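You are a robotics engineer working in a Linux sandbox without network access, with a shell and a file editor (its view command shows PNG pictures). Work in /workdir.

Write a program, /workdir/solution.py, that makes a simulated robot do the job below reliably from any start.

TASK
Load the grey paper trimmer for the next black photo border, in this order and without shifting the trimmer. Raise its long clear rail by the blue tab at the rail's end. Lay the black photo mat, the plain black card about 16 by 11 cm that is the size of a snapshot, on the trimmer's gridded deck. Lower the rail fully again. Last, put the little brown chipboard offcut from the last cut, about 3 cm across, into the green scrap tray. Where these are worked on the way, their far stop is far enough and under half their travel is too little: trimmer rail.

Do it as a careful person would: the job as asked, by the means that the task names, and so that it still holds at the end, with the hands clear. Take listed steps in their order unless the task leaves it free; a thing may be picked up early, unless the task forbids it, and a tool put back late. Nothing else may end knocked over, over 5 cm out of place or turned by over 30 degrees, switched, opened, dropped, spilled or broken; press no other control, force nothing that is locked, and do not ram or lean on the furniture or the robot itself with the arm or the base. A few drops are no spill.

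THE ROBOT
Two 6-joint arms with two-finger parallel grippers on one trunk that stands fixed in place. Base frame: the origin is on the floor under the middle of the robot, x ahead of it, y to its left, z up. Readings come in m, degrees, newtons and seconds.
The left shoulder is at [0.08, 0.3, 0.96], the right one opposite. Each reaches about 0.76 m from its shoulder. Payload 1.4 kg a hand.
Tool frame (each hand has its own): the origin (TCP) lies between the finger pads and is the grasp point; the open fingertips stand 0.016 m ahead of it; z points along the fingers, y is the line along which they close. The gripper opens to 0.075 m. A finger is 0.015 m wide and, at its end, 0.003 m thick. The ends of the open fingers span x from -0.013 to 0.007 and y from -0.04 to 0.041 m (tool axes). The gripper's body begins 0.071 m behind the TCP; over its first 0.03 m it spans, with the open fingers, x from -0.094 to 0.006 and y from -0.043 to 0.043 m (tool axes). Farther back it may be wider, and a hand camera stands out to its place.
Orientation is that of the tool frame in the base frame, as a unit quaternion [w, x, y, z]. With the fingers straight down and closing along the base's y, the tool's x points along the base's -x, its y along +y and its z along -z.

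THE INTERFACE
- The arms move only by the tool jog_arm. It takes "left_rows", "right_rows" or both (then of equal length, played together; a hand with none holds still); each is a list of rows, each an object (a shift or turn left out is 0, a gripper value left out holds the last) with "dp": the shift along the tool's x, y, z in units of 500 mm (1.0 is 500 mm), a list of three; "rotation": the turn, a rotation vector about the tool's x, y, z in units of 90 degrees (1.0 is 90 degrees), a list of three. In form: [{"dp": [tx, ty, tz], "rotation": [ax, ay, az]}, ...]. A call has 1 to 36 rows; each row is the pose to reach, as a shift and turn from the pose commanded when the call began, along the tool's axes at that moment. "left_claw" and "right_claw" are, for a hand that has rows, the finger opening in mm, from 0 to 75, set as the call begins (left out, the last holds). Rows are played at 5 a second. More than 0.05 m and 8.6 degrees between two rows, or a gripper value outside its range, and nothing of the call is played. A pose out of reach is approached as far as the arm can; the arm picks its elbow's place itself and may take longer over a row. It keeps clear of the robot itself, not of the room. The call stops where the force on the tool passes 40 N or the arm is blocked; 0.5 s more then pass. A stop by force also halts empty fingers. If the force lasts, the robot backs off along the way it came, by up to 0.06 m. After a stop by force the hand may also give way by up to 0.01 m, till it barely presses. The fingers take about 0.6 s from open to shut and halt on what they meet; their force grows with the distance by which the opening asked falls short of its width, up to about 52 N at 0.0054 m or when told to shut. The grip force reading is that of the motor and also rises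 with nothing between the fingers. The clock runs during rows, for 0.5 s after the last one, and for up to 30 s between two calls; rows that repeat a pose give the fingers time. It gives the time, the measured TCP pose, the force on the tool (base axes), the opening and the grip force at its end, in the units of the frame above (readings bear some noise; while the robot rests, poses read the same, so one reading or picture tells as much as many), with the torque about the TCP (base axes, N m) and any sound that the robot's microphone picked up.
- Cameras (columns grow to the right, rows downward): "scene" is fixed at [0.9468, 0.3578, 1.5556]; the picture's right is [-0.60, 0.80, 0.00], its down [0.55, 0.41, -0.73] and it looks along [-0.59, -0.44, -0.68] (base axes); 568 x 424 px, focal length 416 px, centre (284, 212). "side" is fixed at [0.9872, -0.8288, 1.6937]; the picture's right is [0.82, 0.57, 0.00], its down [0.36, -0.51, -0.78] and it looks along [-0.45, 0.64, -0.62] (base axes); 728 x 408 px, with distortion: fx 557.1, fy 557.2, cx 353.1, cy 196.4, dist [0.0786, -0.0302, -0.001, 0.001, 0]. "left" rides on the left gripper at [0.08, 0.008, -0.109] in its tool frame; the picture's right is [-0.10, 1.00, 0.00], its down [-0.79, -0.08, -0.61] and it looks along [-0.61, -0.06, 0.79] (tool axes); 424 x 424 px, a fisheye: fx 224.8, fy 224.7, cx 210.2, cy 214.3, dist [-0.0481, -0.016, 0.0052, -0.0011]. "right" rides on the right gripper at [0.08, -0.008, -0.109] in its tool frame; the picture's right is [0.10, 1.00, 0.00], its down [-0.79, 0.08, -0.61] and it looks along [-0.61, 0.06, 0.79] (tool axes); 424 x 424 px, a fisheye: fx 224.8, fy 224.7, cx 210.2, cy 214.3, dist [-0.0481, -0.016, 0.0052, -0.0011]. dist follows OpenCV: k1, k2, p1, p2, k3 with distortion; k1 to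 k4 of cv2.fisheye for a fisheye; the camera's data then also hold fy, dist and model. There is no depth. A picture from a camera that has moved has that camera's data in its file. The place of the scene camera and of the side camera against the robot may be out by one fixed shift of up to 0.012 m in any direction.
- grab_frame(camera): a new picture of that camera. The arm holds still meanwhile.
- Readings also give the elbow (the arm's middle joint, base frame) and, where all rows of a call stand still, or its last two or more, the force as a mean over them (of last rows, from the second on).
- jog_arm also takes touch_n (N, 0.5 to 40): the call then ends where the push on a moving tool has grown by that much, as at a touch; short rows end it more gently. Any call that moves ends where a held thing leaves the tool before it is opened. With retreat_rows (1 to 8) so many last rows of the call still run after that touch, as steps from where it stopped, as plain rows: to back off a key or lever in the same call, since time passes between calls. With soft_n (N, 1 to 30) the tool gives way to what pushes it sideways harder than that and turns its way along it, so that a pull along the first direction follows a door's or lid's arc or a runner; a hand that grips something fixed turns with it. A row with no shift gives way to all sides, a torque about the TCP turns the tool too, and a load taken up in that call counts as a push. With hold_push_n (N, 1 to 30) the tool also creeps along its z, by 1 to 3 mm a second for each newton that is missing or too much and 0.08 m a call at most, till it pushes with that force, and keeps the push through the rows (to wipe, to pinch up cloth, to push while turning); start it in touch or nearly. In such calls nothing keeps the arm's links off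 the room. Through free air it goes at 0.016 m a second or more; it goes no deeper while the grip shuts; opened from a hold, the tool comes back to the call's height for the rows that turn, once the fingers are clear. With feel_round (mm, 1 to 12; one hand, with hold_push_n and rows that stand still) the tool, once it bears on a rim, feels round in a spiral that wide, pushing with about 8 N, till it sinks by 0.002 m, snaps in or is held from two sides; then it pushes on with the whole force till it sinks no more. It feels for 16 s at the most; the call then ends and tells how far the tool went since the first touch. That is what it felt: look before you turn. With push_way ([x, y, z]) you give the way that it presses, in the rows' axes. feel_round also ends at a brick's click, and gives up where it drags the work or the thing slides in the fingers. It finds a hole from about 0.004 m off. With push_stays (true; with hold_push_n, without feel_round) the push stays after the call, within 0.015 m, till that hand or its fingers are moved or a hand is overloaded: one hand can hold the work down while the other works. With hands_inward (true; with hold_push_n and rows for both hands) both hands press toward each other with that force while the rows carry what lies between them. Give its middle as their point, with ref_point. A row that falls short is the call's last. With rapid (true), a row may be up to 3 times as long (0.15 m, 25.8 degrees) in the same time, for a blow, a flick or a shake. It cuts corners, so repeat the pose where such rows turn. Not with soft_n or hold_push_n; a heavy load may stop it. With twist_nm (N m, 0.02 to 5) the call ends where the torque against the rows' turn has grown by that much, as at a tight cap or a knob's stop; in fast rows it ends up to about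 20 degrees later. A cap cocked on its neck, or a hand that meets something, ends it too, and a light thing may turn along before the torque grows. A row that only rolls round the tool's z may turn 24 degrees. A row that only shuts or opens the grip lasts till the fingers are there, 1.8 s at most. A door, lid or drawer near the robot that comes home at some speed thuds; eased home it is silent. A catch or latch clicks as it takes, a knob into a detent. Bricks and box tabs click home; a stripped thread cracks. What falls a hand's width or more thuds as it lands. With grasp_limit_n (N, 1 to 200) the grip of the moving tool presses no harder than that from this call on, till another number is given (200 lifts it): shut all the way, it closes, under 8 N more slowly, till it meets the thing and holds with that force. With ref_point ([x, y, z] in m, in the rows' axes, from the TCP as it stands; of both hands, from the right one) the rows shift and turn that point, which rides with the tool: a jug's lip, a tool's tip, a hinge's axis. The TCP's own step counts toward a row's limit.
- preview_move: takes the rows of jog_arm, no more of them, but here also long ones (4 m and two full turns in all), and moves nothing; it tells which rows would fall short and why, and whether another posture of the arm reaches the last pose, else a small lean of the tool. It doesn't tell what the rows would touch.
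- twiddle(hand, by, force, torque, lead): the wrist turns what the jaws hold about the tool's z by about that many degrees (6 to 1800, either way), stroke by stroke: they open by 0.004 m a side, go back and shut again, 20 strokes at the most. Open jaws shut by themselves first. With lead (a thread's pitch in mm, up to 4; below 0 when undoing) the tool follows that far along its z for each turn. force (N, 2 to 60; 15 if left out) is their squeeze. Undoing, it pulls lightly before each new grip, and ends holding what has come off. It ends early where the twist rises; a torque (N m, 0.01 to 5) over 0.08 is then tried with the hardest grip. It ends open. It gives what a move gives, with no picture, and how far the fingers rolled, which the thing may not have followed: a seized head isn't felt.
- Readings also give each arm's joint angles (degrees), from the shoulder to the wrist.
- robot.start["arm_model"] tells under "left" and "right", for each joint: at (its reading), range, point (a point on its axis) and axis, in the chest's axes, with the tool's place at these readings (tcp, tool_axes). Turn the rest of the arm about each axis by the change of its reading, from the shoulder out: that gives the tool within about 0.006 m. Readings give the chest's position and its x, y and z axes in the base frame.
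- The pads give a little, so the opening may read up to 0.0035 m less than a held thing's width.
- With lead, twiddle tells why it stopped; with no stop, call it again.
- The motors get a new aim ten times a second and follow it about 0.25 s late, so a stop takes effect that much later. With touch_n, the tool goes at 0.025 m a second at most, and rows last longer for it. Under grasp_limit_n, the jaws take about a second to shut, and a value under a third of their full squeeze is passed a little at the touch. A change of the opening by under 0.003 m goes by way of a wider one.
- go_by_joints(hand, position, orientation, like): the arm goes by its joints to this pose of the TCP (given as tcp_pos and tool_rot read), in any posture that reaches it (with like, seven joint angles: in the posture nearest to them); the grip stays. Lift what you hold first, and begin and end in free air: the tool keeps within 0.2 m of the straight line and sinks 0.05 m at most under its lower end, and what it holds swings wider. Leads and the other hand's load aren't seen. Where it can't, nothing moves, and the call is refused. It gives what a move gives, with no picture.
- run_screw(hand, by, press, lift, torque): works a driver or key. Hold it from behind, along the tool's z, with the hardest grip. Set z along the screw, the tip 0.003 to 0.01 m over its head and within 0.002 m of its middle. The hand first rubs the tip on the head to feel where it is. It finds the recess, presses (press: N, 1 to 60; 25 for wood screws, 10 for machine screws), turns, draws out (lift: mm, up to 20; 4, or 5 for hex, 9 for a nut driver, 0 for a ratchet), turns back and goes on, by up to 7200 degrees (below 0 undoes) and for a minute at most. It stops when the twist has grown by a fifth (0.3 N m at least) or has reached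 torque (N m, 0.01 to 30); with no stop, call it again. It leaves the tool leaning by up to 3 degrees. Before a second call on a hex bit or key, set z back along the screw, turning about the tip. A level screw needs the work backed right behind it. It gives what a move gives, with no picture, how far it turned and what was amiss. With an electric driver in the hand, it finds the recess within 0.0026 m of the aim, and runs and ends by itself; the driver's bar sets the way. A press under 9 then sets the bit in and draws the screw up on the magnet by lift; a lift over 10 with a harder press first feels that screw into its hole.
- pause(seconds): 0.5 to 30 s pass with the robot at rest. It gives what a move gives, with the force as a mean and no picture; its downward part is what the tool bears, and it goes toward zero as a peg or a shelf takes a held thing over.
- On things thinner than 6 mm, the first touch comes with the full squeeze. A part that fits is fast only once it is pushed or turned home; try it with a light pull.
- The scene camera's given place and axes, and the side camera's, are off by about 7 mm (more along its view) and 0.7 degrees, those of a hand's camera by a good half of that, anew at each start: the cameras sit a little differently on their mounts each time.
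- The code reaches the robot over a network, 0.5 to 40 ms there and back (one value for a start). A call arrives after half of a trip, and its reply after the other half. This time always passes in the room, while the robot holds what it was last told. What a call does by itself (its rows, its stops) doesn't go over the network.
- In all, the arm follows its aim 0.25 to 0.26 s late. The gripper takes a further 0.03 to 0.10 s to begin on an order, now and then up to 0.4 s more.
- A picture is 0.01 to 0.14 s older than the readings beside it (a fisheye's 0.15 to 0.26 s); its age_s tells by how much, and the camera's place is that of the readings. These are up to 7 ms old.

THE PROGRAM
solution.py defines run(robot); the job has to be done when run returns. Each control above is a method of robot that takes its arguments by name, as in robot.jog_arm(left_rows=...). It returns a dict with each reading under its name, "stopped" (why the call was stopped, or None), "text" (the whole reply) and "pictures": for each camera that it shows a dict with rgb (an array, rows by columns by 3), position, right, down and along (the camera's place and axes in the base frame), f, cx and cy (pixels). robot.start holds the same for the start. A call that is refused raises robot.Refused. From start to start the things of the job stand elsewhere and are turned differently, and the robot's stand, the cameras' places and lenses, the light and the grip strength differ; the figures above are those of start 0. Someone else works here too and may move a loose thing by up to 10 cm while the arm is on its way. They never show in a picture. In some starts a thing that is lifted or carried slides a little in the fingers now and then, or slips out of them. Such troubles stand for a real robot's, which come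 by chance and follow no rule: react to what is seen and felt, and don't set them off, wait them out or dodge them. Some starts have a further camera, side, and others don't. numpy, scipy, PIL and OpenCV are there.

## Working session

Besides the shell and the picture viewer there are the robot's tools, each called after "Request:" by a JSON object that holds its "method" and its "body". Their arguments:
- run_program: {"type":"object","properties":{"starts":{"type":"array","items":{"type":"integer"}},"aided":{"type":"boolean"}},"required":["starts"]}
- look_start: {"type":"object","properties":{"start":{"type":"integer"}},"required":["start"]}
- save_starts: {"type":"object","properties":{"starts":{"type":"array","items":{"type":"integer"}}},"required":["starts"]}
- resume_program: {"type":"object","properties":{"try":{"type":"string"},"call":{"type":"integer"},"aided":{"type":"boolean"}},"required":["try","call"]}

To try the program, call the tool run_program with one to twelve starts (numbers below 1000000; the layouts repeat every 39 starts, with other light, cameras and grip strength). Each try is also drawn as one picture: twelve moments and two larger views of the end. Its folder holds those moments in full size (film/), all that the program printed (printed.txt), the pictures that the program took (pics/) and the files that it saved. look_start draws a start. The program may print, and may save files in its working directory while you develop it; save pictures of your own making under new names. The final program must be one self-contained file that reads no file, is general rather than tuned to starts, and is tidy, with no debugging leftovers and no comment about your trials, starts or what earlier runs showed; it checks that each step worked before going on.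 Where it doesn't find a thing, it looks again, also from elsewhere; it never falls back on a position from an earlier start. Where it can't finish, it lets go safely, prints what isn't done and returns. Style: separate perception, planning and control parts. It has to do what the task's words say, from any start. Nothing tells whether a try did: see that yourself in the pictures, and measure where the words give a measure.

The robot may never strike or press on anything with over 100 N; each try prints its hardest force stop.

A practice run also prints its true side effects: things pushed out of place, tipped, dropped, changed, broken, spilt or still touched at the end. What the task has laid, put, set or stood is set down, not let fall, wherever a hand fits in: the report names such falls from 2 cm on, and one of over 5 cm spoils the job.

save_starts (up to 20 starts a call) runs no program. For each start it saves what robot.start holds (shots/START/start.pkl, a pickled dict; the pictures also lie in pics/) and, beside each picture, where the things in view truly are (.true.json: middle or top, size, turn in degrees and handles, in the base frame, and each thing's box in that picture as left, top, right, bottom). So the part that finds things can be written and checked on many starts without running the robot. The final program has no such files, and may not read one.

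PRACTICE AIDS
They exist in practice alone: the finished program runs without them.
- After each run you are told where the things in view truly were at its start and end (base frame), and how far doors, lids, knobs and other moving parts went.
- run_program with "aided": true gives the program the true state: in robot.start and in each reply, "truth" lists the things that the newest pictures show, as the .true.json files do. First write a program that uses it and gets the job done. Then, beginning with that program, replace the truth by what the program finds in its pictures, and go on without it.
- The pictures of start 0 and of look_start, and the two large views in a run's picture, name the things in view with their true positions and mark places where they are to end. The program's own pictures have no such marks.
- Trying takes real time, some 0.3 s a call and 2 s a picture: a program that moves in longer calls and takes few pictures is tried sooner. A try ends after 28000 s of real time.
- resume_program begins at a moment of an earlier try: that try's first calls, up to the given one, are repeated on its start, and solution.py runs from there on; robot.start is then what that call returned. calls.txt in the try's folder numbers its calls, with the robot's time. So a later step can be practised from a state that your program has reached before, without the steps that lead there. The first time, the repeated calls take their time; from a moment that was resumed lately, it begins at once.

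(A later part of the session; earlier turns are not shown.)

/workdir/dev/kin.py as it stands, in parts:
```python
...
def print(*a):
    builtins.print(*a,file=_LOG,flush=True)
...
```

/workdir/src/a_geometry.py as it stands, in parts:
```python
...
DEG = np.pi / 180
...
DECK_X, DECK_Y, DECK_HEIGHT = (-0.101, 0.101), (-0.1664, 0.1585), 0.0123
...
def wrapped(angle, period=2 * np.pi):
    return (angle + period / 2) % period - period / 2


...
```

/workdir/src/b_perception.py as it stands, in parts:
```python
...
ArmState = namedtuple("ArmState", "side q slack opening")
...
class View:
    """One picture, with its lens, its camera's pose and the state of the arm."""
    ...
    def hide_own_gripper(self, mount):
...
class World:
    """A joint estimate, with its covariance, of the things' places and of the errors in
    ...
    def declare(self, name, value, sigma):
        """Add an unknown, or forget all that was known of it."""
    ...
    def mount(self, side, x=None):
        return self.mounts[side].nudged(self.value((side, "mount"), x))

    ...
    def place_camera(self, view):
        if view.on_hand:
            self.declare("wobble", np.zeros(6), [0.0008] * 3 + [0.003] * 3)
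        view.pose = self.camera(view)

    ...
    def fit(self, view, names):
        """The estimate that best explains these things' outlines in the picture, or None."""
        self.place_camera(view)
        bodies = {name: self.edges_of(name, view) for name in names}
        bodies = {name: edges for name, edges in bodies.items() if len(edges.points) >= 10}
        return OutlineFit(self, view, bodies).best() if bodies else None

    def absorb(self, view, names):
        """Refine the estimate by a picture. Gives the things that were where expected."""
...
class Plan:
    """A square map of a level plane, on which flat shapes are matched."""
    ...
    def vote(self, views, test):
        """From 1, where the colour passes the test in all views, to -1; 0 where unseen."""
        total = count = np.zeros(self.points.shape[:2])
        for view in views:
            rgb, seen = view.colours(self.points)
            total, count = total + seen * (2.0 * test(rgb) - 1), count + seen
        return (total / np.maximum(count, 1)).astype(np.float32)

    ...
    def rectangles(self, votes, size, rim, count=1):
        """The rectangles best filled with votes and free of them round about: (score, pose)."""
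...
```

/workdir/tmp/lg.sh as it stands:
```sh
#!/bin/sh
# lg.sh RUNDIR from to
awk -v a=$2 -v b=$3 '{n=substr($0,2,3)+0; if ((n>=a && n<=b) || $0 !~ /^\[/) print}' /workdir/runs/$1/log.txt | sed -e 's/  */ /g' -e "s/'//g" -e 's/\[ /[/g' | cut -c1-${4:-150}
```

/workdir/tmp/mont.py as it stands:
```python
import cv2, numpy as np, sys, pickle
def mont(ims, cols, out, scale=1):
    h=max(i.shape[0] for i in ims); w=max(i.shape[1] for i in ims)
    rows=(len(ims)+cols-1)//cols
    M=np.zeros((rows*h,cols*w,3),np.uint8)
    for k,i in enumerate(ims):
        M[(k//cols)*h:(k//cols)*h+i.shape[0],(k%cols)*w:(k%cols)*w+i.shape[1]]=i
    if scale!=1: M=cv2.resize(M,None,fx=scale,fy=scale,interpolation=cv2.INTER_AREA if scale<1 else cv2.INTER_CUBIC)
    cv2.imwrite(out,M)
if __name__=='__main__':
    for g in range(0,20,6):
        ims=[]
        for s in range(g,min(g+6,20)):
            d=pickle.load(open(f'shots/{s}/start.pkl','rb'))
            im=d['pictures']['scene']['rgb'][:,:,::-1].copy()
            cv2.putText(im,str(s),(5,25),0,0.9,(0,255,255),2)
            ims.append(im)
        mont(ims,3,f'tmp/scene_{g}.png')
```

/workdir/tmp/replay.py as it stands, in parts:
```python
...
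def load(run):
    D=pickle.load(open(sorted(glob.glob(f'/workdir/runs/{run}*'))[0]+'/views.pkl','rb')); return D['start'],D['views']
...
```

Request:
{"method": "run_program", "body": {"starts": [200,215,222,230], "aided": true}}

```text
start 200: the program ran to its end; ended at 331 s after 121 calls; force stops 0; side effects: none; picture: runs/046_start200/film.png
truly, at the start (base frame, m): trimmer rail middle [0.56, -0.037, 0.774], turned to -0.0 degrees (shut 0.0, open 100.0); black photo mat middle [0.382, 0.198, 0.762], its own corners [[0.287, 0.219, 0.76], [0.396, 0.102, 0.76], [0.477, 0.177, 0.76], [0.368, 0.294, 0.76]], 100% lying open; trimmer deck top [0.528, 0.009, 0.771], turned -45.0 degrees; chipboard offcut middle [0.562, 0.254, 0.761], turned 161.0 degrees; green scrap tray middle [0.502, 0.358, 0.775], turned 41.0 degrees; beach snapshot middle [0.247, 0.361, 0.762], its own corners [[0.157, 0.372, 0.76], [0.271, 0.272, 0.76], [0.338, 0.349, 0.76], [0.224, 0.449, 0.761]], 100% lying open; hills snapshot middle [0.392, 0.463, 0.762], its own corners [[0.304, 0.485, 0.76], [0.405, 0.373, 0.76], [0.481, 0.441, 0.76], [0.38, 0.554, 0.76]], 100% lying open; swing-out ruler middle [0.461, 0.098, 0.768], turned to 0.0 degrees (shut 0.0, open 90.0); rubber brayer middle [0.353, 0.601, 0.772], turned -42.0 degrees; fern card middle [0.685, 0.331, 0.763], its own corners [[0.635, 0.291, 0.76], [0.708, 0.272, 0.763], [0.735, 0.37, 0.762], [0.662, 0.39, 0.76]], 100% lying open; width stop middle [0.654, 0.117, 0.779], slid to 0.0 (shut 0.0, open 0.09); journal card middle [0.477, 0.598, 0.761], its own corners [[0.415, 0.585, 0.76], [0.471, 0.534, 0.76], [0.54, 0.61, 0.76], [0.483, 0.661, 0.76]], 100% lying open; paper trimmer middle [0.528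, 0.015, 0.77], turned -45.0 degrees; narrow black mat middle [0.562, 0.583, 0.761], its own corners [[0.48, 0.516, 0.76], [0.501, 0.497, 0.76], [0.644, 0.65, 0.76], [0.623, 0.67, 0.76]], 100% lying open; rubber roller middle [0.403, 0.658, 0.776], turned to -0.1 degrees (shut 0.0, open 360.0); black feather die-cut middle [0.758, 0.334, 0.763], turned -25.0 degrees
truly, at the end (base frame, m): trimmer rail middle [0.56, -0.037, 0.774], turned to 0.1 degrees (shut 0.0, open 100.0); black photo mat middle [0.527, 0.009, 0.772], its own corners [[0.538, 0.105, 0.773], [0.433, -0.016, 0.771], [0.516, -0.088, 0.77], [0.621, 0.033, 0.774]], 100% lying open; trimmer deck top [0.528, 0.009, 0.771], turned -45.0 degrees; chipboard offcut middle [0.501, 0.36, 0.765], turned 174.0 degrees; green scrap tray middle [0.502, 0.358, 0.775], turned 41.0 degrees; rubber brayer middle [0.353, 0.601, 0.772], turned -42.0 degrees; hills snapshot middle [0.392, 0.463, 0.762], its own corners [[0.304, 0.485, 0.76], [0.405, 0.373, 0.76], [0.481, 0.441, 0.76], [0.38, 0.554, 0.76]], 100% lying open; beach snapshot middle [0.247, 0.361, 0.762], its own corners [[0.157, 0.372, 0.76], [0.271, 0.272, 0.76], [0.338, 0.349, 0.76], [0.224, 0.449, 0.761]], 100% lying open; rubber roller middle [0.403, 0.658, 0.776], turned to -0.1 degrees (shut 0.0, open 360.0); journal card middle [0.477, 0.598, 0.761], its own corners [[0.415, 0.585, 0.76], [0.471, 0.534, 0.76], [0.54, 0.61, 0.76], [0.483, 0.661, 0.76]], 100% lying open
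truly, parts that move: trimmer rail turns from 0 (shut) to 100 (open) degrees: -0 at the start, -0 to 99.2 on the way, 0.1 at the end; swing-out ruler turns from 0 (shut) to 90 (open) degrees: 0 at the start, 0 to 0 on the way, 0 at the end; width stop slides from 0 (shut) to 90 (open) mm: 0 at the start, 0 to 0 on the way, 0 at the end; rubber roller turns from 0 (shut) to 360 (open) degrees: -0.1 at the start, -0.1 to -0.1 on the way, -0.1 at the end

start 215: the program ran to its end; ended at 305 s after 118 calls; force stops 0; side effects: none; picture: runs/046_start215/film.png
truly, at the start (base frame, m): trimmer rail middle [0.595, -0.072, 0.774], turned to -0.0 degrees (shut 0.0, open 100.0); black photo mat middle [0.417, 0.163, 0.762], its own corners [[0.323, 0.183, 0.76], [0.432, 0.067, 0.76], [0.512, 0.142, 0.76], [0.403, 0.258, 0.76]], 100% lying open; trimmer deck top [0.563, -0.026, 0.771], turned -45.0 degrees; chipboard offcut middle [0.385, 0.288, 0.761], turned -164.0 degrees; green scrap tray middle [0.598, 0.385, 0.775], turned -164.0 degrees; beach snapshot middle [0.283, 0.325, 0.762], its own corners [[0.192, 0.337, 0.76], [0.307, 0.237, 0.76], [0.374, 0.314, 0.76], [0.259, 0.414, 0.761]], 100% lying open; hills snapshot middle [0.428, 0.428, 0.762], its own corners [[0.339, 0.45, 0.76], [0.441, 0.337, 0.76], [0.516, 0.405, 0.76], [0.415, 0.518, 0.76]], 100% lying open; rubber brayer middle [0.388, 0.566, 0.772], turned -42.0 degrees; swing-out ruler middle [0.496, 0.062, 0.768], turned to 0.0 degrees (shut 0.0, open 90.0); journal card middle [0.513, 0.562, 0.761], its own corners [[0.45, 0.55, 0.76], [0.506, 0.499, 0.76], [0.575, 0.575, 0.76], [0.519, 0.625, 0.76]], 100% lying open; paper trimmer middle [0.563, -0.02, 0.77],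 turned -45.0 degrees; narrow black mat middle [0.597, 0.548, 0.761], its own corners [[0.515, 0.481, 0.76], [0.536, 0.461, 0.76], [0.68, 0.615, 0.76], [0.659, 0.635, 0.76]], 100% lying open; fern card middle [0.72, 0.296, 0.763], its own corners [[0.671, 0.256, 0.76], [0.744, 0.236, 0.763], [0.77, 0.335, 0.762], [0.697, 0.355, 0.76]], 100% lying open; rubber roller middle [0.438, 0.622, 0.776], turned to -0.1 degrees (shut 0.0, open 360.0); width stop middle [0.689, 0.081, 0.779], slid to 0.0 (shut 0.0, open 0.09); black feather die-cut middle [0.793, 0.298, 0.763], turned -25.0 degrees
truly, at the end (base frame, m): trimmer rail middle [0.596, -0.073, 0.774], turned to 0.1 degrees (shut 0.0, open 100.0); black photo mat middle [0.566, -0.03, 0.772], its own corners [[0.582, 0.066, 0.774], [0.471, -0.049, 0.769], [0.55, -0.125, 0.77], [0.662, -0.01, 0.774]], 100% lying open; trimmer deck top [0.564, -0.027, 0.771], turned -45.0 degrees; chipboard offcut middle [0.602, 0.383, 0.765], turned -154.0 degrees; green scrap tray middle [0.598, 0.385, 0.775], turned -164.0 degrees; rubber brayer middle [0.388, 0.566, 0.772], turned -42.0 degrees; rubber roller middle [0.438, 0.622, 0.776], turned to -0.1 degrees (shut 0.0, open 360.0); hills snapshot middle [0.428, 0.428, 0.762], its own corners [[0.339, 0.45, 0.76], [0.441, 0.337, 0.76], [0.516, 0.405, 0.76], [0.415, 0.518, 0.76]], 100% lying open; beach snapshot middle [0.283, 0.325, 0.762], its own corners [[0.192, 0.337, 0.76], [0.307, 0.237, 0.76], [0.374, 0.314, 0.76], [0.259, 0.414, 0.761]], 100% lying open; journal card middle [0.513, 0.562, 0.761], its own corners [[0.45, 0.55, 0.76], [0.506, 0.499, 0.76], [0.575, 0.575, 0.76], [0.519, 0.625, 0.76]], 100% lying open
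truly, parts that move: trimmer rail turns from 0 (shut) to 100 (open) degrees: -0 at the start, -0 to 99.2 on the way, 0.1 at the end; swing-out ruler turns from 0 (shut) to 90 (open) degrees: 0 at the start, 0 to 0 on the way, 0 at the end; rubber roller turns from 0 (shut) to 360 (open) degrees: -0.1 at the start, -0.1 to -0.1 on the way, -0.1 at the end; width stop slides from 0 (shut) to 90 (open) mm: 0 at the start, 0 to 0 on the way, 0 at the end

start 222: the program ran to its end; ended at 325 s after 119 calls; force stops 0; side effects: none; picture: runs/046_start222/film.png
truly, at the start (base frame, m): trimmer rail middle [0.56, -0.108, 0.774], turned to -0.0 degrees (shut 0.0, open 100.0); black photo mat middle [0.382, 0.127, 0.762], its own corners [[0.287, 0.148, 0.76], [0.396, 0.031, 0.76], [0.477, 0.106, 0.76], [0.368, 0.223, 0.76]], 100% lying open; trimmer deck top [0.528, -0.061, 0.771], turned -45.0 degrees; chipboard offcut middle [0.31, 0.204, 0.761], turned -45.0 degrees; green scrap tray middle [0.504, 0.279, 0.775], turned -157.0 degrees; hills snapshot middle [0.392, 0.392, 0.762], its own corners [[0.304, 0.415, 0.76], [0.405, 0.302, 0.76], [0.481, 0.37, 0.76], [0.38, 0.483, 0.76]], 100% lying open; beach snapshot middle [0.247, 0.29, 0.762], its own corners [[0.157, 0.301, 0.76], [0.271, 0.202, 0.76], [0.338, 0.279, 0.76], [0.224, 0.378, 0.761]], 100% lying open; rubber brayer middle [0.353, 0.531, 0.772], turned -42.0 degrees; journal card middle [0.477, 0.527, 0.761], its own corners [[0.415, 0.515, 0.76], [0.471, 0.464, 0.76], [0.54, 0.539, 0.76], [0.483, 0.59, 0.76]], 100% lying open; narrow black mat middle [0.562, 0.513, 0.761], its own corners [[0.48, 0.446, 0.76], [0.501, 0.426, 0.76], [0.644, 0.579, 0.76], [0.623, 0.599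, 0.76]], 100% lying open; paper trimmer middle [0.528, -0.055, 0.77], turned -45.0 degrees; swing-out ruler middle [0.461, 0.027, 0.768], turned to 0.0 degrees (shut 0.0, open 90.0); rubber roller middle [0.403, 0.587, 0.776], turned to -0.1 degrees (shut 0.0, open 360.0); fern card middle [0.685, 0.26, 0.763], its own corners [[0.635, 0.221, 0.76], [0.708, 0.201, 0.763], [0.735, 0.3, 0.762], [0.662, 0.319, 0.76]], 100% lying open; width stop middle [0.654, 0.046, 0.779], slid to 0.0 (shut 0.0, open 0.09); black feather die-cut middle [0.758, 0.263, 0.763], turned -25.0 degrees
truly, at the end (base frame, m): trimmer rail middle [0.561, -0.109, 0.774], turned to 0.1 degrees (shut 0.0, open 100.0); black photo mat middle [0.525, -0.062, 0.772], its own corners [[0.53, 0.035, 0.773], [0.433, -0.092, 0.771], [0.52, -0.159, 0.77], [0.617, -0.032, 0.774]], 100% lying open; trimmer deck top [0.529, -0.062, 0.771], turned -45.0 degrees; chipboard offcut middle [0.504, 0.281, 0.765], turned -29.0 degrees; green scrap tray middle [0.504, 0.279, 0.775], turned -157.0 degrees; rubber brayer middle [0.353, 0.531, 0.772], turned -42.0 degrees; rubber roller middle [0.403, 0.587, 0.776], turned to -0.1 degrees (shut 0.0, open 360.0); hills snapshot middle [0.392, 0.392, 0.762], its own corners [[0.304, 0.415, 0.76], [0.405, 0.302, 0.76], [0.481, 0.37, 0.76], [0.38, 0.483, 0.76]], 100% lying open; journal card middle [0.477, 0.527, 0.761], its own corners [[0.415, 0.515, 0.76], [0.471, 0.464, 0.76], [0.54, 0.539, 0.76], [0.483, 0.59, 0.76]], 100% lying open; beach snapshot middle [0.247, 0.29, 0.762], its own corners [[0.157, 0.301, 0.76], [0.271, 0.202, 0.76], [0.338, 0.279, 0.76], [0.224, 0.378, 0.761]], 100% lying open
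truly, parts that move: trimmer rail turns from 0 (shut) to 100 (open) degrees: -0 at the start, -0 to 98.9 on the way, 0.1 at the end; swing-out ruler turns from 0 (shut) to 90 (open) degrees: 0 at the start, 0 to 0 on the way, 0 at the end; rubber roller turns from 0 (shut) to 360 (open) degrees: -0.1 at the start, -0.1 to -0.1 on the way, -0.1 at the end; width stop slides from 0 (shut) to 90 (open) mm: 0 at the start, 0 to 0 on the way, 0 at the end

start 230: the program ran to its end; ended at 199 s after 86 calls; force stops 0; side effects: none; picture: runs/046_start230/film.png
truly, at the start (base frame, m): trimmer rail middle [0.631, -0.037, 0.774], turned to -0.0 degrees (shut 0.0, open 100.0); black photo mat middle [0.453, 0.198, 0.762], its own corners [[0.358, 0.219, 0.76], [0.467, 0.102, 0.76], [0.547, 0.177, 0.76], [0.438, 0.294, 0.76]], 100% lying open; trimmer deck top [0.599, 0.009, 0.771], turned -45.0 degrees; chipboard offcut middle [0.577, 0.242, 0.761], turned -124.0 degrees; green scrap tray middle [0.598, 0.363, 0.775], turned -40.0 degrees; beach snapshot middle [0.318, 0.361, 0.762], its own corners [[0.227, 0.372, 0.76], [0.342, 0.272, 0.76], [0.409, 0.349, 0.76], [0.294, 0.449, 0.761]], 100% lying open; hills snapshot middle [0.463, 0.463, 0.762], its own corners [[0.375, 0.485, 0.76], [0.476, 0.373, 0.76], [0.552, 0.441, 0.76], [0.45, 0.554, 0.76]], 100% lying open; swing-out ruler middle [0.532, 0.098, 0.768], turned to 0.0 degrees (shut 0.0, open 90.0); rubber brayer middle [0.424, 0.601, 0.772], turned -42.0 degrees; journal card middle [0.548, 0.598, 0.761], its own corners [[0.486, 0.585, 0.76], [0.542, 0.534, 0.76], [0.61, 0.61, 0.76], [0.554, 0.661, 0.76]], 100% lying open; paper trimmer middle [0.598, 0.015, 0.77], turned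 -45.0 degrees; fern card middle [0.756, 0.331, 0.763], its own corners [[0.706, 0.291, 0.76], [0.779, 0.272, 0.763], [0.805, 0.37, 0.762], [0.732, 0.39, 0.76]], 100% lying open; rubber roller middle [0.474, 0.658, 0.776], turned to -0.1 degrees (shut 0.0, open 360.0); narrow black mat middle [0.633, 0.583, 0.761], its own corners [[0.551, 0.516, 0.76], [0.572, 0.497, 0.76], [0.715, 0.65, 0.76], [0.694, 0.67, 0.76]], 100% lying open; width stop middle [0.725, 0.117, 0.779], slid to 0.0 (shut 0.0, open 0.09)
truly, at the end (base frame, m): trimmer rail middle [0.631, -0.037, 0.774], turned to -0.0 degrees (shut 0.0, open 100.0); black photo mat middle [0.453, 0.198, 0.762], its own corners [[0.358, 0.219, 0.76], [0.467, 0.102, 0.76], [0.547, 0.177, 0.76], [0.438, 0.294, 0.76]], 100% lying open; trimmer deck top [0.599, 0.009, 0.771], turned -45.0 degrees; chipboard offcut middle [0.577, 0.242, 0.761], turned -124.0 degrees; green scrap tray middle [0.598, 0.363, 0.775], turned -40.0 degrees; rubber brayer middle [0.424, 0.601, 0.772], turned -42.0 degrees; beach snapshot middle [0.318, 0.361, 0.762], its own corners [[0.227, 0.372, 0.76], [0.342, 0.272, 0.76], [0.409, 0.349, 0.76], [0.294, 0.449, 0.761]], 100% lying open; hills snapshot middle [0.463, 0.463, 0.762], its own corners [[0.375, 0.485, 0.76], [0.476, 0.373, 0.76], [0.552, 0.441, 0.76], [0.45, 0.554, 0.76]], 100% lying open; rubber roller middle [0.474, 0.658, 0.776], turned to -0.1 degrees (shut 0.0, open 360.0)
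truly, parts that move: trimmer rail turns from 0 (shut) to 100 (open) degrees: -0 at the start, -0 to -0 on the way, -0 at the end; swing-out ruler turns from 0 (shut) to 90 (open) degrees: 0 at the start, 0 to 0 on the way, 0 at the end; rubber roller turns from 0 (shut) to 360 (open) degrees: -0.1 at the start, -0.1 to -0.1 on the way, -0.1 at the end; width stop slides from 0 (shut) to 90 (open) mm: 0 at the start, 0 to 0 on the way, 0 at the end
Could not raise the rail: the arm finds no free way.
Not done: raise the rail; lay the mat on the deck; lower the rail; put the offcut into the tray
```

```bash
cd /workdir; tmp/lg.sh 046_start230 0 48 170
```

```text
[1 0] TRUE trimmer rail {now: -0.0}
[1 0] TRUE black photo mat {centre: [0.453, 0.198, 0.762], top_z: 0.764, yaw: -47, cz: [0, 0, 0, 0]}
[1 0] TRUE trimmer deck {top: [0.599, 0.009, 0.771], yaw: -45.0}
[1 0] TRUE chipboard offcut {centre: [0.577, 0.242, 0.761], yaw: -124.0, tilt: 0}
[1 0] TRUE green scrap tray {centre: [0.598, 0.363, 0.775], yaw: -40.0, tilt: 0}
[2 2] survey>swing_to l tip [256.7 536.5 1104.3] miss [1.4 2.6 -0.4] F [-0.5, -2.6, -3.9] w 75.0 0.2 
[3 3] survey>swing_to r tip [258. -534.3 1107.1] miss [1.4 -1.2 2.5] F [0.6, 1.7, -0.3] w 75.0 0.0 
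[4 3] absorb scene t -> t 
[4 3] absorb scene t -> t 
[4 3] find_trimmer => True 2.2s
[5 10] survey>look_at>travel l tip [82.6 22.3 117.7] miss [0.6 0.2 1.5] F [-5.1, 3.2, -0.4] w 75.0 0.2 
[6 10] absorb left tmef -> tf [-2.2 14.2 42.2]
[7 14] survey>look_at>travel l tip [17.8 -39. 112.2] miss [-2.1 0. 1.5] F [-5.7, 1.6, 0.4] w 75.0 0.0 
[8 14] absorb left tmef -> f [0.1 0. 0.1]
[9 21] survey>look_at>travel l tip [-11.1 34.4 108.3] miss [2.1 -1.2 -4.4] F [-11.0, 7.5, -0.5] w 75.0 0.1 
[10 21] absorb left tmef -> f [0. 0. 0.1]
[11 25] survey>look_at>travel l tip [8.1 110.2 87.8] miss [-0.2 -0.1 -1.9] F [4.7, -3.8, 0.0] w 75.0 0.1 
[12 25] absorb left tmef -> f [-0. 0. -0.]
[12 25] find_tray => True 1.3s
[12 25] absorb scene m -> m 
[12 25] absorb left m -> [0. 0. 0.]
[12 25] absorb left m -> m [2.1 -2.3 0. ]
[12 25] absorb left m -> [0. 0. 0.]
[12 25] absorb left m -> [0. 0. 0.]
[12 25] find_mat => True 1.8s
[13 32] survey>locate_mat>look_at>travel l tip [267.1 -1.7 99.1] miss [2.8 0.6 -1. ] F [1.3, 0.0, -2.2] w 75.0 0.2 
[14 32] absorb left tmef -> tmf [2.9 1.8 0.5]
[14 32] absorb left m -> m [0. 0. 0.]
[14 32] find_mat => True 0.8s
[14 32] absorb scene e -> 
[14 32] absorb left e -> [0. 0. 0.]
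[14 32] absorb left e -> [0. 0. 0.]
[14 32] absorb left e -> [0. 0. 0.]
[14 32] absorb left e -> [0. 0. 0.]
[14 32] absorb left e -> [0. 0. 0.]
[14 32] find_table_edge => False 5.5s
[14 32] SETBACK the tables edge was not found
[16 42] _b>back_off l tip [273.6 1.5 137.1] miss [1.1 -0.4 -2.1] F [0.6, 0.0, -1.7] w 75.0 0.0 
[17 44] _b>back_off l tip [274.2 1.1 165.7] miss [0.4 -0.1 -1.4] F [0.3, -0.3, -2.0] w 75.0 0.1 
[19 46] survey>swing_to l tip [620.7 -116.1 354.4] miss [2.1 -5.4 3.4] F [1.7, 1.1, 2.9] w 75.0 0.0 
[20 46] survey>swing_to r tip [-136.5 644.3 335.6] miss [-1.8 -0. 1.7] F [-0.4, -1.2, 0.5] w 75.0 0.0 
[21 46] absorb scene t -> t 
[21 46] absorb scene t -> t 
[21 46] find_trimmer => True 1.8s
[22 53] survey>look_at>travel l tip [82.4 22.7 114.6] miss [0.6 -0.2 -1.5] F [-10.8, 5.2, -1.8] w 75.0 0.2 
[23 53] absorb left tmef -> tf [-0.2 0.9 -1.6]
[24 58] survey>look_at>travel l tip [18.3 -39.4 111.8] miss [-1.7 -0.1 1. ] F [-9.3, 2.2, -0.2] w 75.0 0.0 
[25 58] absorb left tmef -> mf [-0.2 0. 0.2]
[26 64] survey>look_at>travel l tip [-12. 36.2 111.9] miss [1. -0.5 -1.4] F [-1.3, 1.4, 0.7] w 75.0 0.2 
[27 64] absorb left tmef -> f [0. 0. 0.]
[28 68] survey>look_at>travel l tip [8.8 112.6 86.8] miss [0.8 1.4 -3.6] F [0.8, -0.9, -1.4] w 75.0 0.1 
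[29 68] absorb left tmef -> f [-0. 0. -0.]
[30 71] survey>look_at>travel l tip [1.9 24.7 97. ] miss [1.6 0.8 -1.7] F [-5.4, 3.1, -0.2] w 75.0 0.1 
[31 71] absorb left tmef -> f [-0. -0. -0.]
[31 71] find_tray => True 1.4s
[31 71] absorb scene m -> m 
[31 71] absorb left m -> [0. 0. 0.]
[31 71] absorb left m -> m [0.1 -0.1 0. ]
[31 71] absorb left m -> [0. 0. 0.]
[31 71] absorb left m -> [0. 0. 0.]
[31 71] absorb left m -> [0. 0. 0.]
[31 71] find_mat => True 1.6s
[32 77] survey>locate_mat>look_at>travel l tip [264.4 -2.4 97.9] miss [0.5 -0.3 -2.4] F [4.5, -0.8, -0.7] w 75.0 0.1 
[33 77] absorb left tmef -> tmf [0.2 0.2 1.1]
[33 77] absorb left m -> m [0. -0. -0.]
[33 77] find_mat => True 0.9s
[33 77] absorb scene e -> 
[33 77] absorb left e -> [0. 0. 0.]
[33 77] absorb left e -> [0. 0. 0.]
[33 77] absorb left e -> [0. 0. 0.]
[33 77] absorb left e -> [0. 0. 0.]
[33 77] absorb left e -> [0. 0. 0.]
[33 77] absorb left e -> [0. 0. 0.]
[33 77] find_table_edge => False 7.4s
[33 77] SETBACK the tables edge was not found
[35 90] _b>back_off l tip [268.3 -1.1 136.7] miss [0.4 -0.4 -1.9] F [0.1, -0.8, -2.5] w 75.0 0.0 
[36 92] _b>back_off l tip [268.7 -1.6 164.8] miss [0.2 -0.2 -2.1] F [-0.3, -0.5, -1.3] w 75.0 0.1 
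[38 93] survey>swing_to l tip [620.7 -114. 356.7] miss [0.2 -3.9 2.1] F [-1.3, -0.3, -1.7] w 75.0 0.1 
[39 94] survey>swing_to r tip [-137. 645.3 336.1] miss [-1.1 -0.1 1.3] F [0.6, 1.0, 0.5] w 75.0 0.0 
[40 94] absorb scene t -> t 
[40 94] absorb scene t -> t 
[40 94] find_trimmer => True 2.4s
[41 101] survey>look_at>travel l tip [80.7 22.5 117.1] miss [-1.2 -0.7 0.9] F [-5.3, 3.1, -0.9] w 75.0 0.0 
[42 101] absorb left tmef -> tf [-0.6 0.3 -0.5]
[43 106] survey>look_at>travel l tip [18. -39.1 110.7] miss [-1.8 0.1 0.2] F [-8.1, 2.6, 0.6] w 75.0 0.0 
[44 106] absorb left tmef -> mf [-0. 0. -0.]
[45 112] survey>look_at>travel l tip [-12.1 36.7 111.1] miss [1.2 0.1 -2.3] F [-3.7, 2.6, 0.8] w 75.0 0.1 
[46 112] absorb left tmef -> f [0. 0. 0.]
[47 116] survey>look_at>travel l tip [9.2 112.5 87.1] miss [1.2 1. -3.4] F [-0.1, 0.1, 0.0] w 75.0 0.1 
[48 116] absorb left tmef -> f [-0. 0. -0.]
```

```bash
cd /workdir; cat tmp/replay.py; ls shots | wc -l; ls runs/*/views.pkl | wc -l; ls runs/046_start230/pics | head -12; cat tmp/m.py
```

```text
import sys,glob,pickle,time; sys.path[:0]=['/workdir/tmp']
exec(''.join(open(f'/workdir/src/{n}.py').read() for n in('a_geometry','b_perception','c_planning')))
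np.set_printoptions(suppress=True,linewidth=200,precision=1)
def load(run):
    D=pickle.load(open(sorted(glob.glob(f'/workdir/runs/{run}*'))[0]+'/views.pkl','rb')); return D['start'],D['views']
def restore(start,v,absorb=True):
    W=World(start)
    for k,x in v['world'].items(): setattr(W,k,Pose(x[1],x[2]) if isinstance(x,tuple) and len(x)==3 and isinstance(x[0],str) else copy.deepcopy(x))
    view=View(v['name'],v['pic'],v['arm'] and ArmState(*v['arm'])); W.place_camera(view); view.spheres=v['spheres']
    if v['arm']:
        view.hide_own_gripper(W.mount(v['name']))
        if absorb: W.absorb(view,("trimmer","mat","edge","fingers"))
    return W,view
39
89
000_left.json
000_left.png
000_right.json
000_right.png
000_scene.json
000_scene.png
000_side.json
000_side.png
001_scene.json
001_scene.png
004_scene.json
004_scene.png
import sys,glob,cv2,pickle,numpy as np
sys.path.insert(0,'/workdir/tmp')
from mont import mont
run=sorted(glob.glob(f'/workdir/runs/{sys.argv[1]}*'))[0]; cols=int(sys.argv[2]); sc=float(sys.argv[3])
V=pickle.load(open(run+'/views.pkl','rb'))['views']
sel=[]
for a in sys.argv[4:]:
    if a in('left','right','scene','side'): sel+=[v for v in V if v['name']==a]
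    elif '-' in a:
        x,y=map(int,a.split('-')); sel+=[v for v in V if x<=v['n']<=y and v['name']=='left']
    else: sel+=[v for v in V if v['n']==int(a)]
ims=[]
for v in sel:
    im=(255*(v['pic']['rgb'][...,::-1]/255)**0.7).astype(np.uint8).copy()
    cv2.putText(im,f"{v['n']} {v['name']}",(3,14),0,0.5,(0,255,255),1); ims.append(im)
mont(ims,cols,'/workdir/tmp/a.png',sc)
```

```bash
cd /workdir/tmp; python - <<'EOF'
import cv2,numpy as np
from mont import mont
d='/workdir/runs/046_start230/pics/'
ims=[cv2.imread(d+n) for n in ('000_left.png','000_right.png','004_scene.png','006_left.png')]
mont(ims,2,'/workdir/tmp/a.png',1.0)
EOF
cat > ft.py <<'EOF'
from replay import *
from multiprocessing import Pool
import os
def one(run):
    try: start,V=load(run)
    except Exception as e: return None
    V=[v for v in V[:4] if v['name']=='scene' and 'trimmer' not in v['world']['slots']]
    if len(V)<2: return None
    world=World(start); views=[]
    for v in V:
        view=View(v['name'],v['pic'],None); world.place_camera(view); view.spheres=v['spheres']; views.append(view)
    plan = Plan([0.4, 0.0], world.table_z + DECK_HEIGHT, 0.75, 0.004)
    size, sigma = [np.ptp(DECK_X), np.ptp(DECK_Y)], [0.012, 0.012, 0.05, 0.001, 0.015]
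    trial, trials = copy.deepcopy(world), []
    for _, guess in plan.rectangles(plan.vote(views, is_grid), size, 0.03, count=1):
        for yaw in (guess.yaw, guess.yaw + np.pi):
            value = [*guess.p[:2], yaw, DECK_HEIGHT, 0.0]
            trial.declare("trimmer", value, sigma)
            fits = [trial.fit(view, ["trimmer"]) for view in views]
            trials.append((round(abs(wrapped(yaw))/DEG),round(sum(fit.score for fit in fits if fit)),[round(f.agreement['trimmer'],2).item() for f in fits if f]))
    trials.sort()
    return (trials[0][1]-trials[1][1],run,trials)
runs=[os.path.basename(os.path.dirname(p)) for p in sorted(glob.glob('/workdir/runs/*/views.pkl'))]
with Pool(2) as p: R=[r for r in p.map(one,runs,1) if r]
R.sort(); print(len(R)); [print(r) for r in R[:10]+R[-2:]]
EOF
python ft.py
```

```text
67
(-5, '046_start230', [(44, 119, [0.65, 0.63]), (136, 124, [0.64, 0.63])])
(-2, '037_start71', [(44, 135, [0.77, 0.76]), (136, 137, [0.71, 0.74])])
(-1, '038_start49', [(44, 155, [0.76, 0.75]), (136, 156, [0.74, 0.69])])
(4, '036_start84', [(0, 144, [0.73, 0.78]), (180, 140, [0.63, 0.66])])
(6, '009_start2', [(44, 147, [0.77, 0.76]), (136, 141, [0.73, 0.64])])
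(6, '010_start2', [(44, 147, [0.77, 0.76]), (136, 141, [0.73, 0.64])])
(6, '011_start2', [(44, 147, [0.77, 0.76]), (136, 141, [0.73, 0.64])])
(7, '012_start2', [(44, 147, [0.77, 0.76]), (136, 140, [0.73, 0.63])])
(10, '013_start23', [(44, 206, [0.84, 0.9]), (136, 196, [0.8, 0.83])])
(12, '032_start0', [(44, 153, [0.78, 0.77]), (136, 141, [0.66, 0.66])])
(56, '041_start5058', [(44, 283, [0.96, 1.0]), (136, 227, [0.77, 0.81])])
(59, '036_start87', [(48, 296, [0.98, 1.0]), (132, 237, [0.8, 0.8])])[ WARN:0@0.039] global loadsave.cpp:275 findDecoder imread_('/workdir/runs/046_start230/pics/006_left.png'): can't open/read file: check file path/integrity
Traceback (most recent call last):
  File "<stdin>", line 5, in <module>
  File "/workdir/tmp/mont.py", line 3, in mont
    h=max(i.shape[0] for i in ims); w=max(i.shape[1] for i in ims)
  File "/workdir/tmp/mont.py", line 3, in <genexpr>
    h=max(i.shape[0] for i in ims); w=max(i.shape[1] for i in ims)
          ^^^^^^^
AttributeError: 'NoneType' object has no attribute 'shape'
```

View /workdir/tmp/a.png

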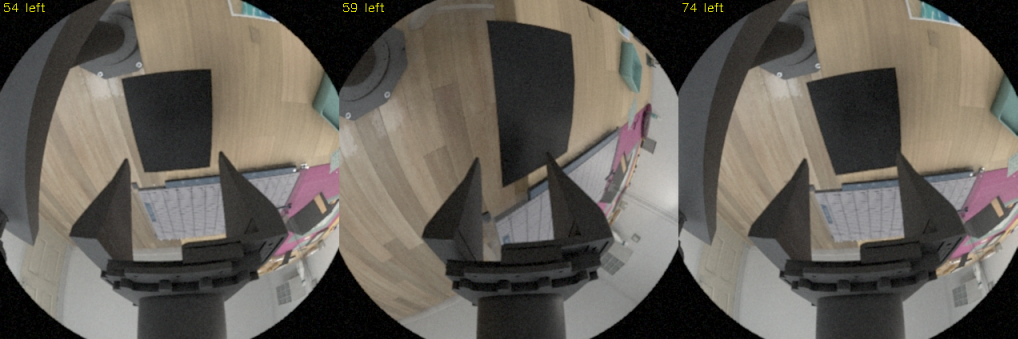

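```bash
cd /workdir/tmp; python - <<'EOF'
import cv2,numpy as np,pickle
from mont import mont
d='/workdir/runs/046_start230/'
V=pickle.load(open(d+'views.pkl','rb'))['views']
ims=[cv2.imread(d+'pics/'+n) for n in ('000_left.png','000_right.png')]+[v['pic']['rgb'][...,::-1].copy() for v in V[1:3]]
mont(ims,2,'/workdir/tmp/a.png',1.0)
EOF
```

```text
(no output)
```

View /workdir/tmp/a.png

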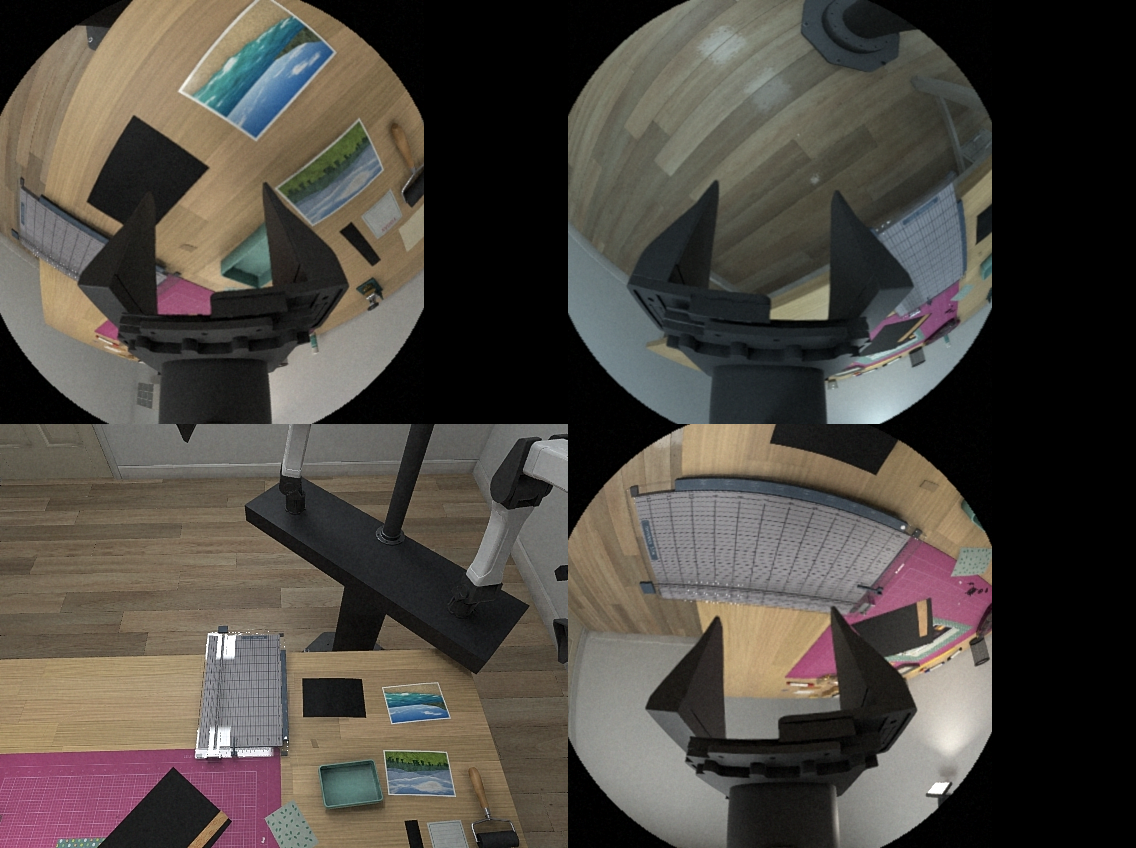

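```bash
cd /workdir/tmp; cat > ft.py <<'EOF'
from replay import *
from multiprocessing import Pool
import os
def one(run):
    try: start,V=load(run)
    except Exception as e: return None
    H=[v for v in V if v['name']=='left'][:1]
    V=[v for v in V[:4] if v['name']=='scene' and 'trimmer' not in v['world']['slots']]
    if len(V)<2: return None
    world=World(start); views=[]
    for v in V+H:
        view=View(v['name'],v['pic'],v['arm'] and ArmState(*v['arm'])); world.place_camera(view); view.spheres=v['spheres']; views.append(view)
        if v['arm']: view.hide_own_gripper(world.mount('left')); world.absorb(view,['fingers'])
    plan = Plan([0.4, 0.0], world.table_z + DECK_HEIGHT, 0.75, 0.004)
    size, sigma = [np.ptp(DECK_X), np.ptp(DECK_Y)], [0.012, 0.012, 0.05, 0.001, 0.015]
    trial, trials = copy.deepcopy(world), []
    first=plan.rectangles(plan.vote(views[:2], is_grid), size, 0.03, count=2)
    for sc, guess in plan.rectangles(plan.vote(views, is_grid), size, 0.03, count=1):
        for yaw in (guess.yaw, guess.yaw + np.pi):
            value = [*guess.p[:2], yaw, DECK_HEIGHT, 0.0]
            trial.declare("trimmer", value, sigma)
            fits = [trial.fit(view, ["trimmer"]) for view in views]
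            trials.append((round(abs(wrapped(yaw))/DEG),round(sum(fit.score for fit in fits if fit)),[round(f.agreement['trimmer'],2).item() for f in fits if f]))
    trials.sort()
    return (trials[0][1]-trials[1][1],run,trials,[round(float(f[0]),2) for f in first],round(1e3*np.linalg.norm(first[0][1].p-guess.p)))
runs=[os.path.basename(os.path.dirname(p)) for p in sorted(glob.glob('/workdir/runs/*/views.pkl'))]
runs=list({r.split('_')[1]:r for r in runs if r[:3] not in('042','043','044','045')}.values())
with Pool(2) as p: R=[r for r in p.map(one,runs,1) if r]
R.sort(); print(len(R)); [print(r) for r in R[:8]+R[-2:]]
print(sorted(r[3][0] for r in R)[:5],sorted(r[3][1] for r in R)[-5:],sorted(r[4] for r in R)[-5:])
EOF
python ft.py
```

```text
45
(97, '036_start84', [(0, 368, [0.73, 0.78, 0.98]), (180, 271, [0.63, 0.66, 0.64])], [0.68, 0.44], 0)
(97, '037_start71', [(44, 340, [0.77, 0.75, 0.93]), (136, 243, [0.71, 0.74, 0.54])], [0.65, 0.45], 0)
(98, '032_start0', [(44, 343, [0.78, 0.77, 0.92]), (136, 245, [0.67, 0.67, 0.56])], [0.48, 0.46], 0)
(105, '041_start6059', [(44, 400, [0.85, 0.83, 0.96]), (136, 295, [0.72, 0.75, 0.63])], [0.72, 0.42], 6)
(108, '038_start42', [(44, 446, [0.86, 0.99, 0.95]), (136, 338, [0.71, 0.84, 0.66])], [0.63, 0.42], 14)
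(110, '013_start23', [(44, 432, [0.84, 0.9, 0.94]), (136, 322, [0.81, 0.83, 0.58])], [0.76, 0.42], 0)
(110, '046_start230', [(44, 353, [0.64, 0.63, 0.96]), (136, 243, [0.65, 0.63, 0.54])], [0.54, 0.48], 23)
(113, '037_start46', [(44, 397, [0.88, 0.85, 0.97]), (136, 284, [0.71, 0.72, 0.64])], [0.51, 0.48], 31)
(163, '041_start1051', [(44, 519, [0.97, 0.98, 0.97]), (136, 356, [0.77, 0.8, 0.58])], [0.66, 0.4], 6)
(168, '041_start3056', [(40, 372, [0.82, 0.81, 0.98]), (140, 204, [0.35, 0.47, 0.63])], [0.48, 0.35], 9)
[0.48, 0.48, 0.51, 0.54, 0.54] [0.48, 0.48, 0.48, 0.49, 0.5] [13, 13, 14, 23, 31]
```

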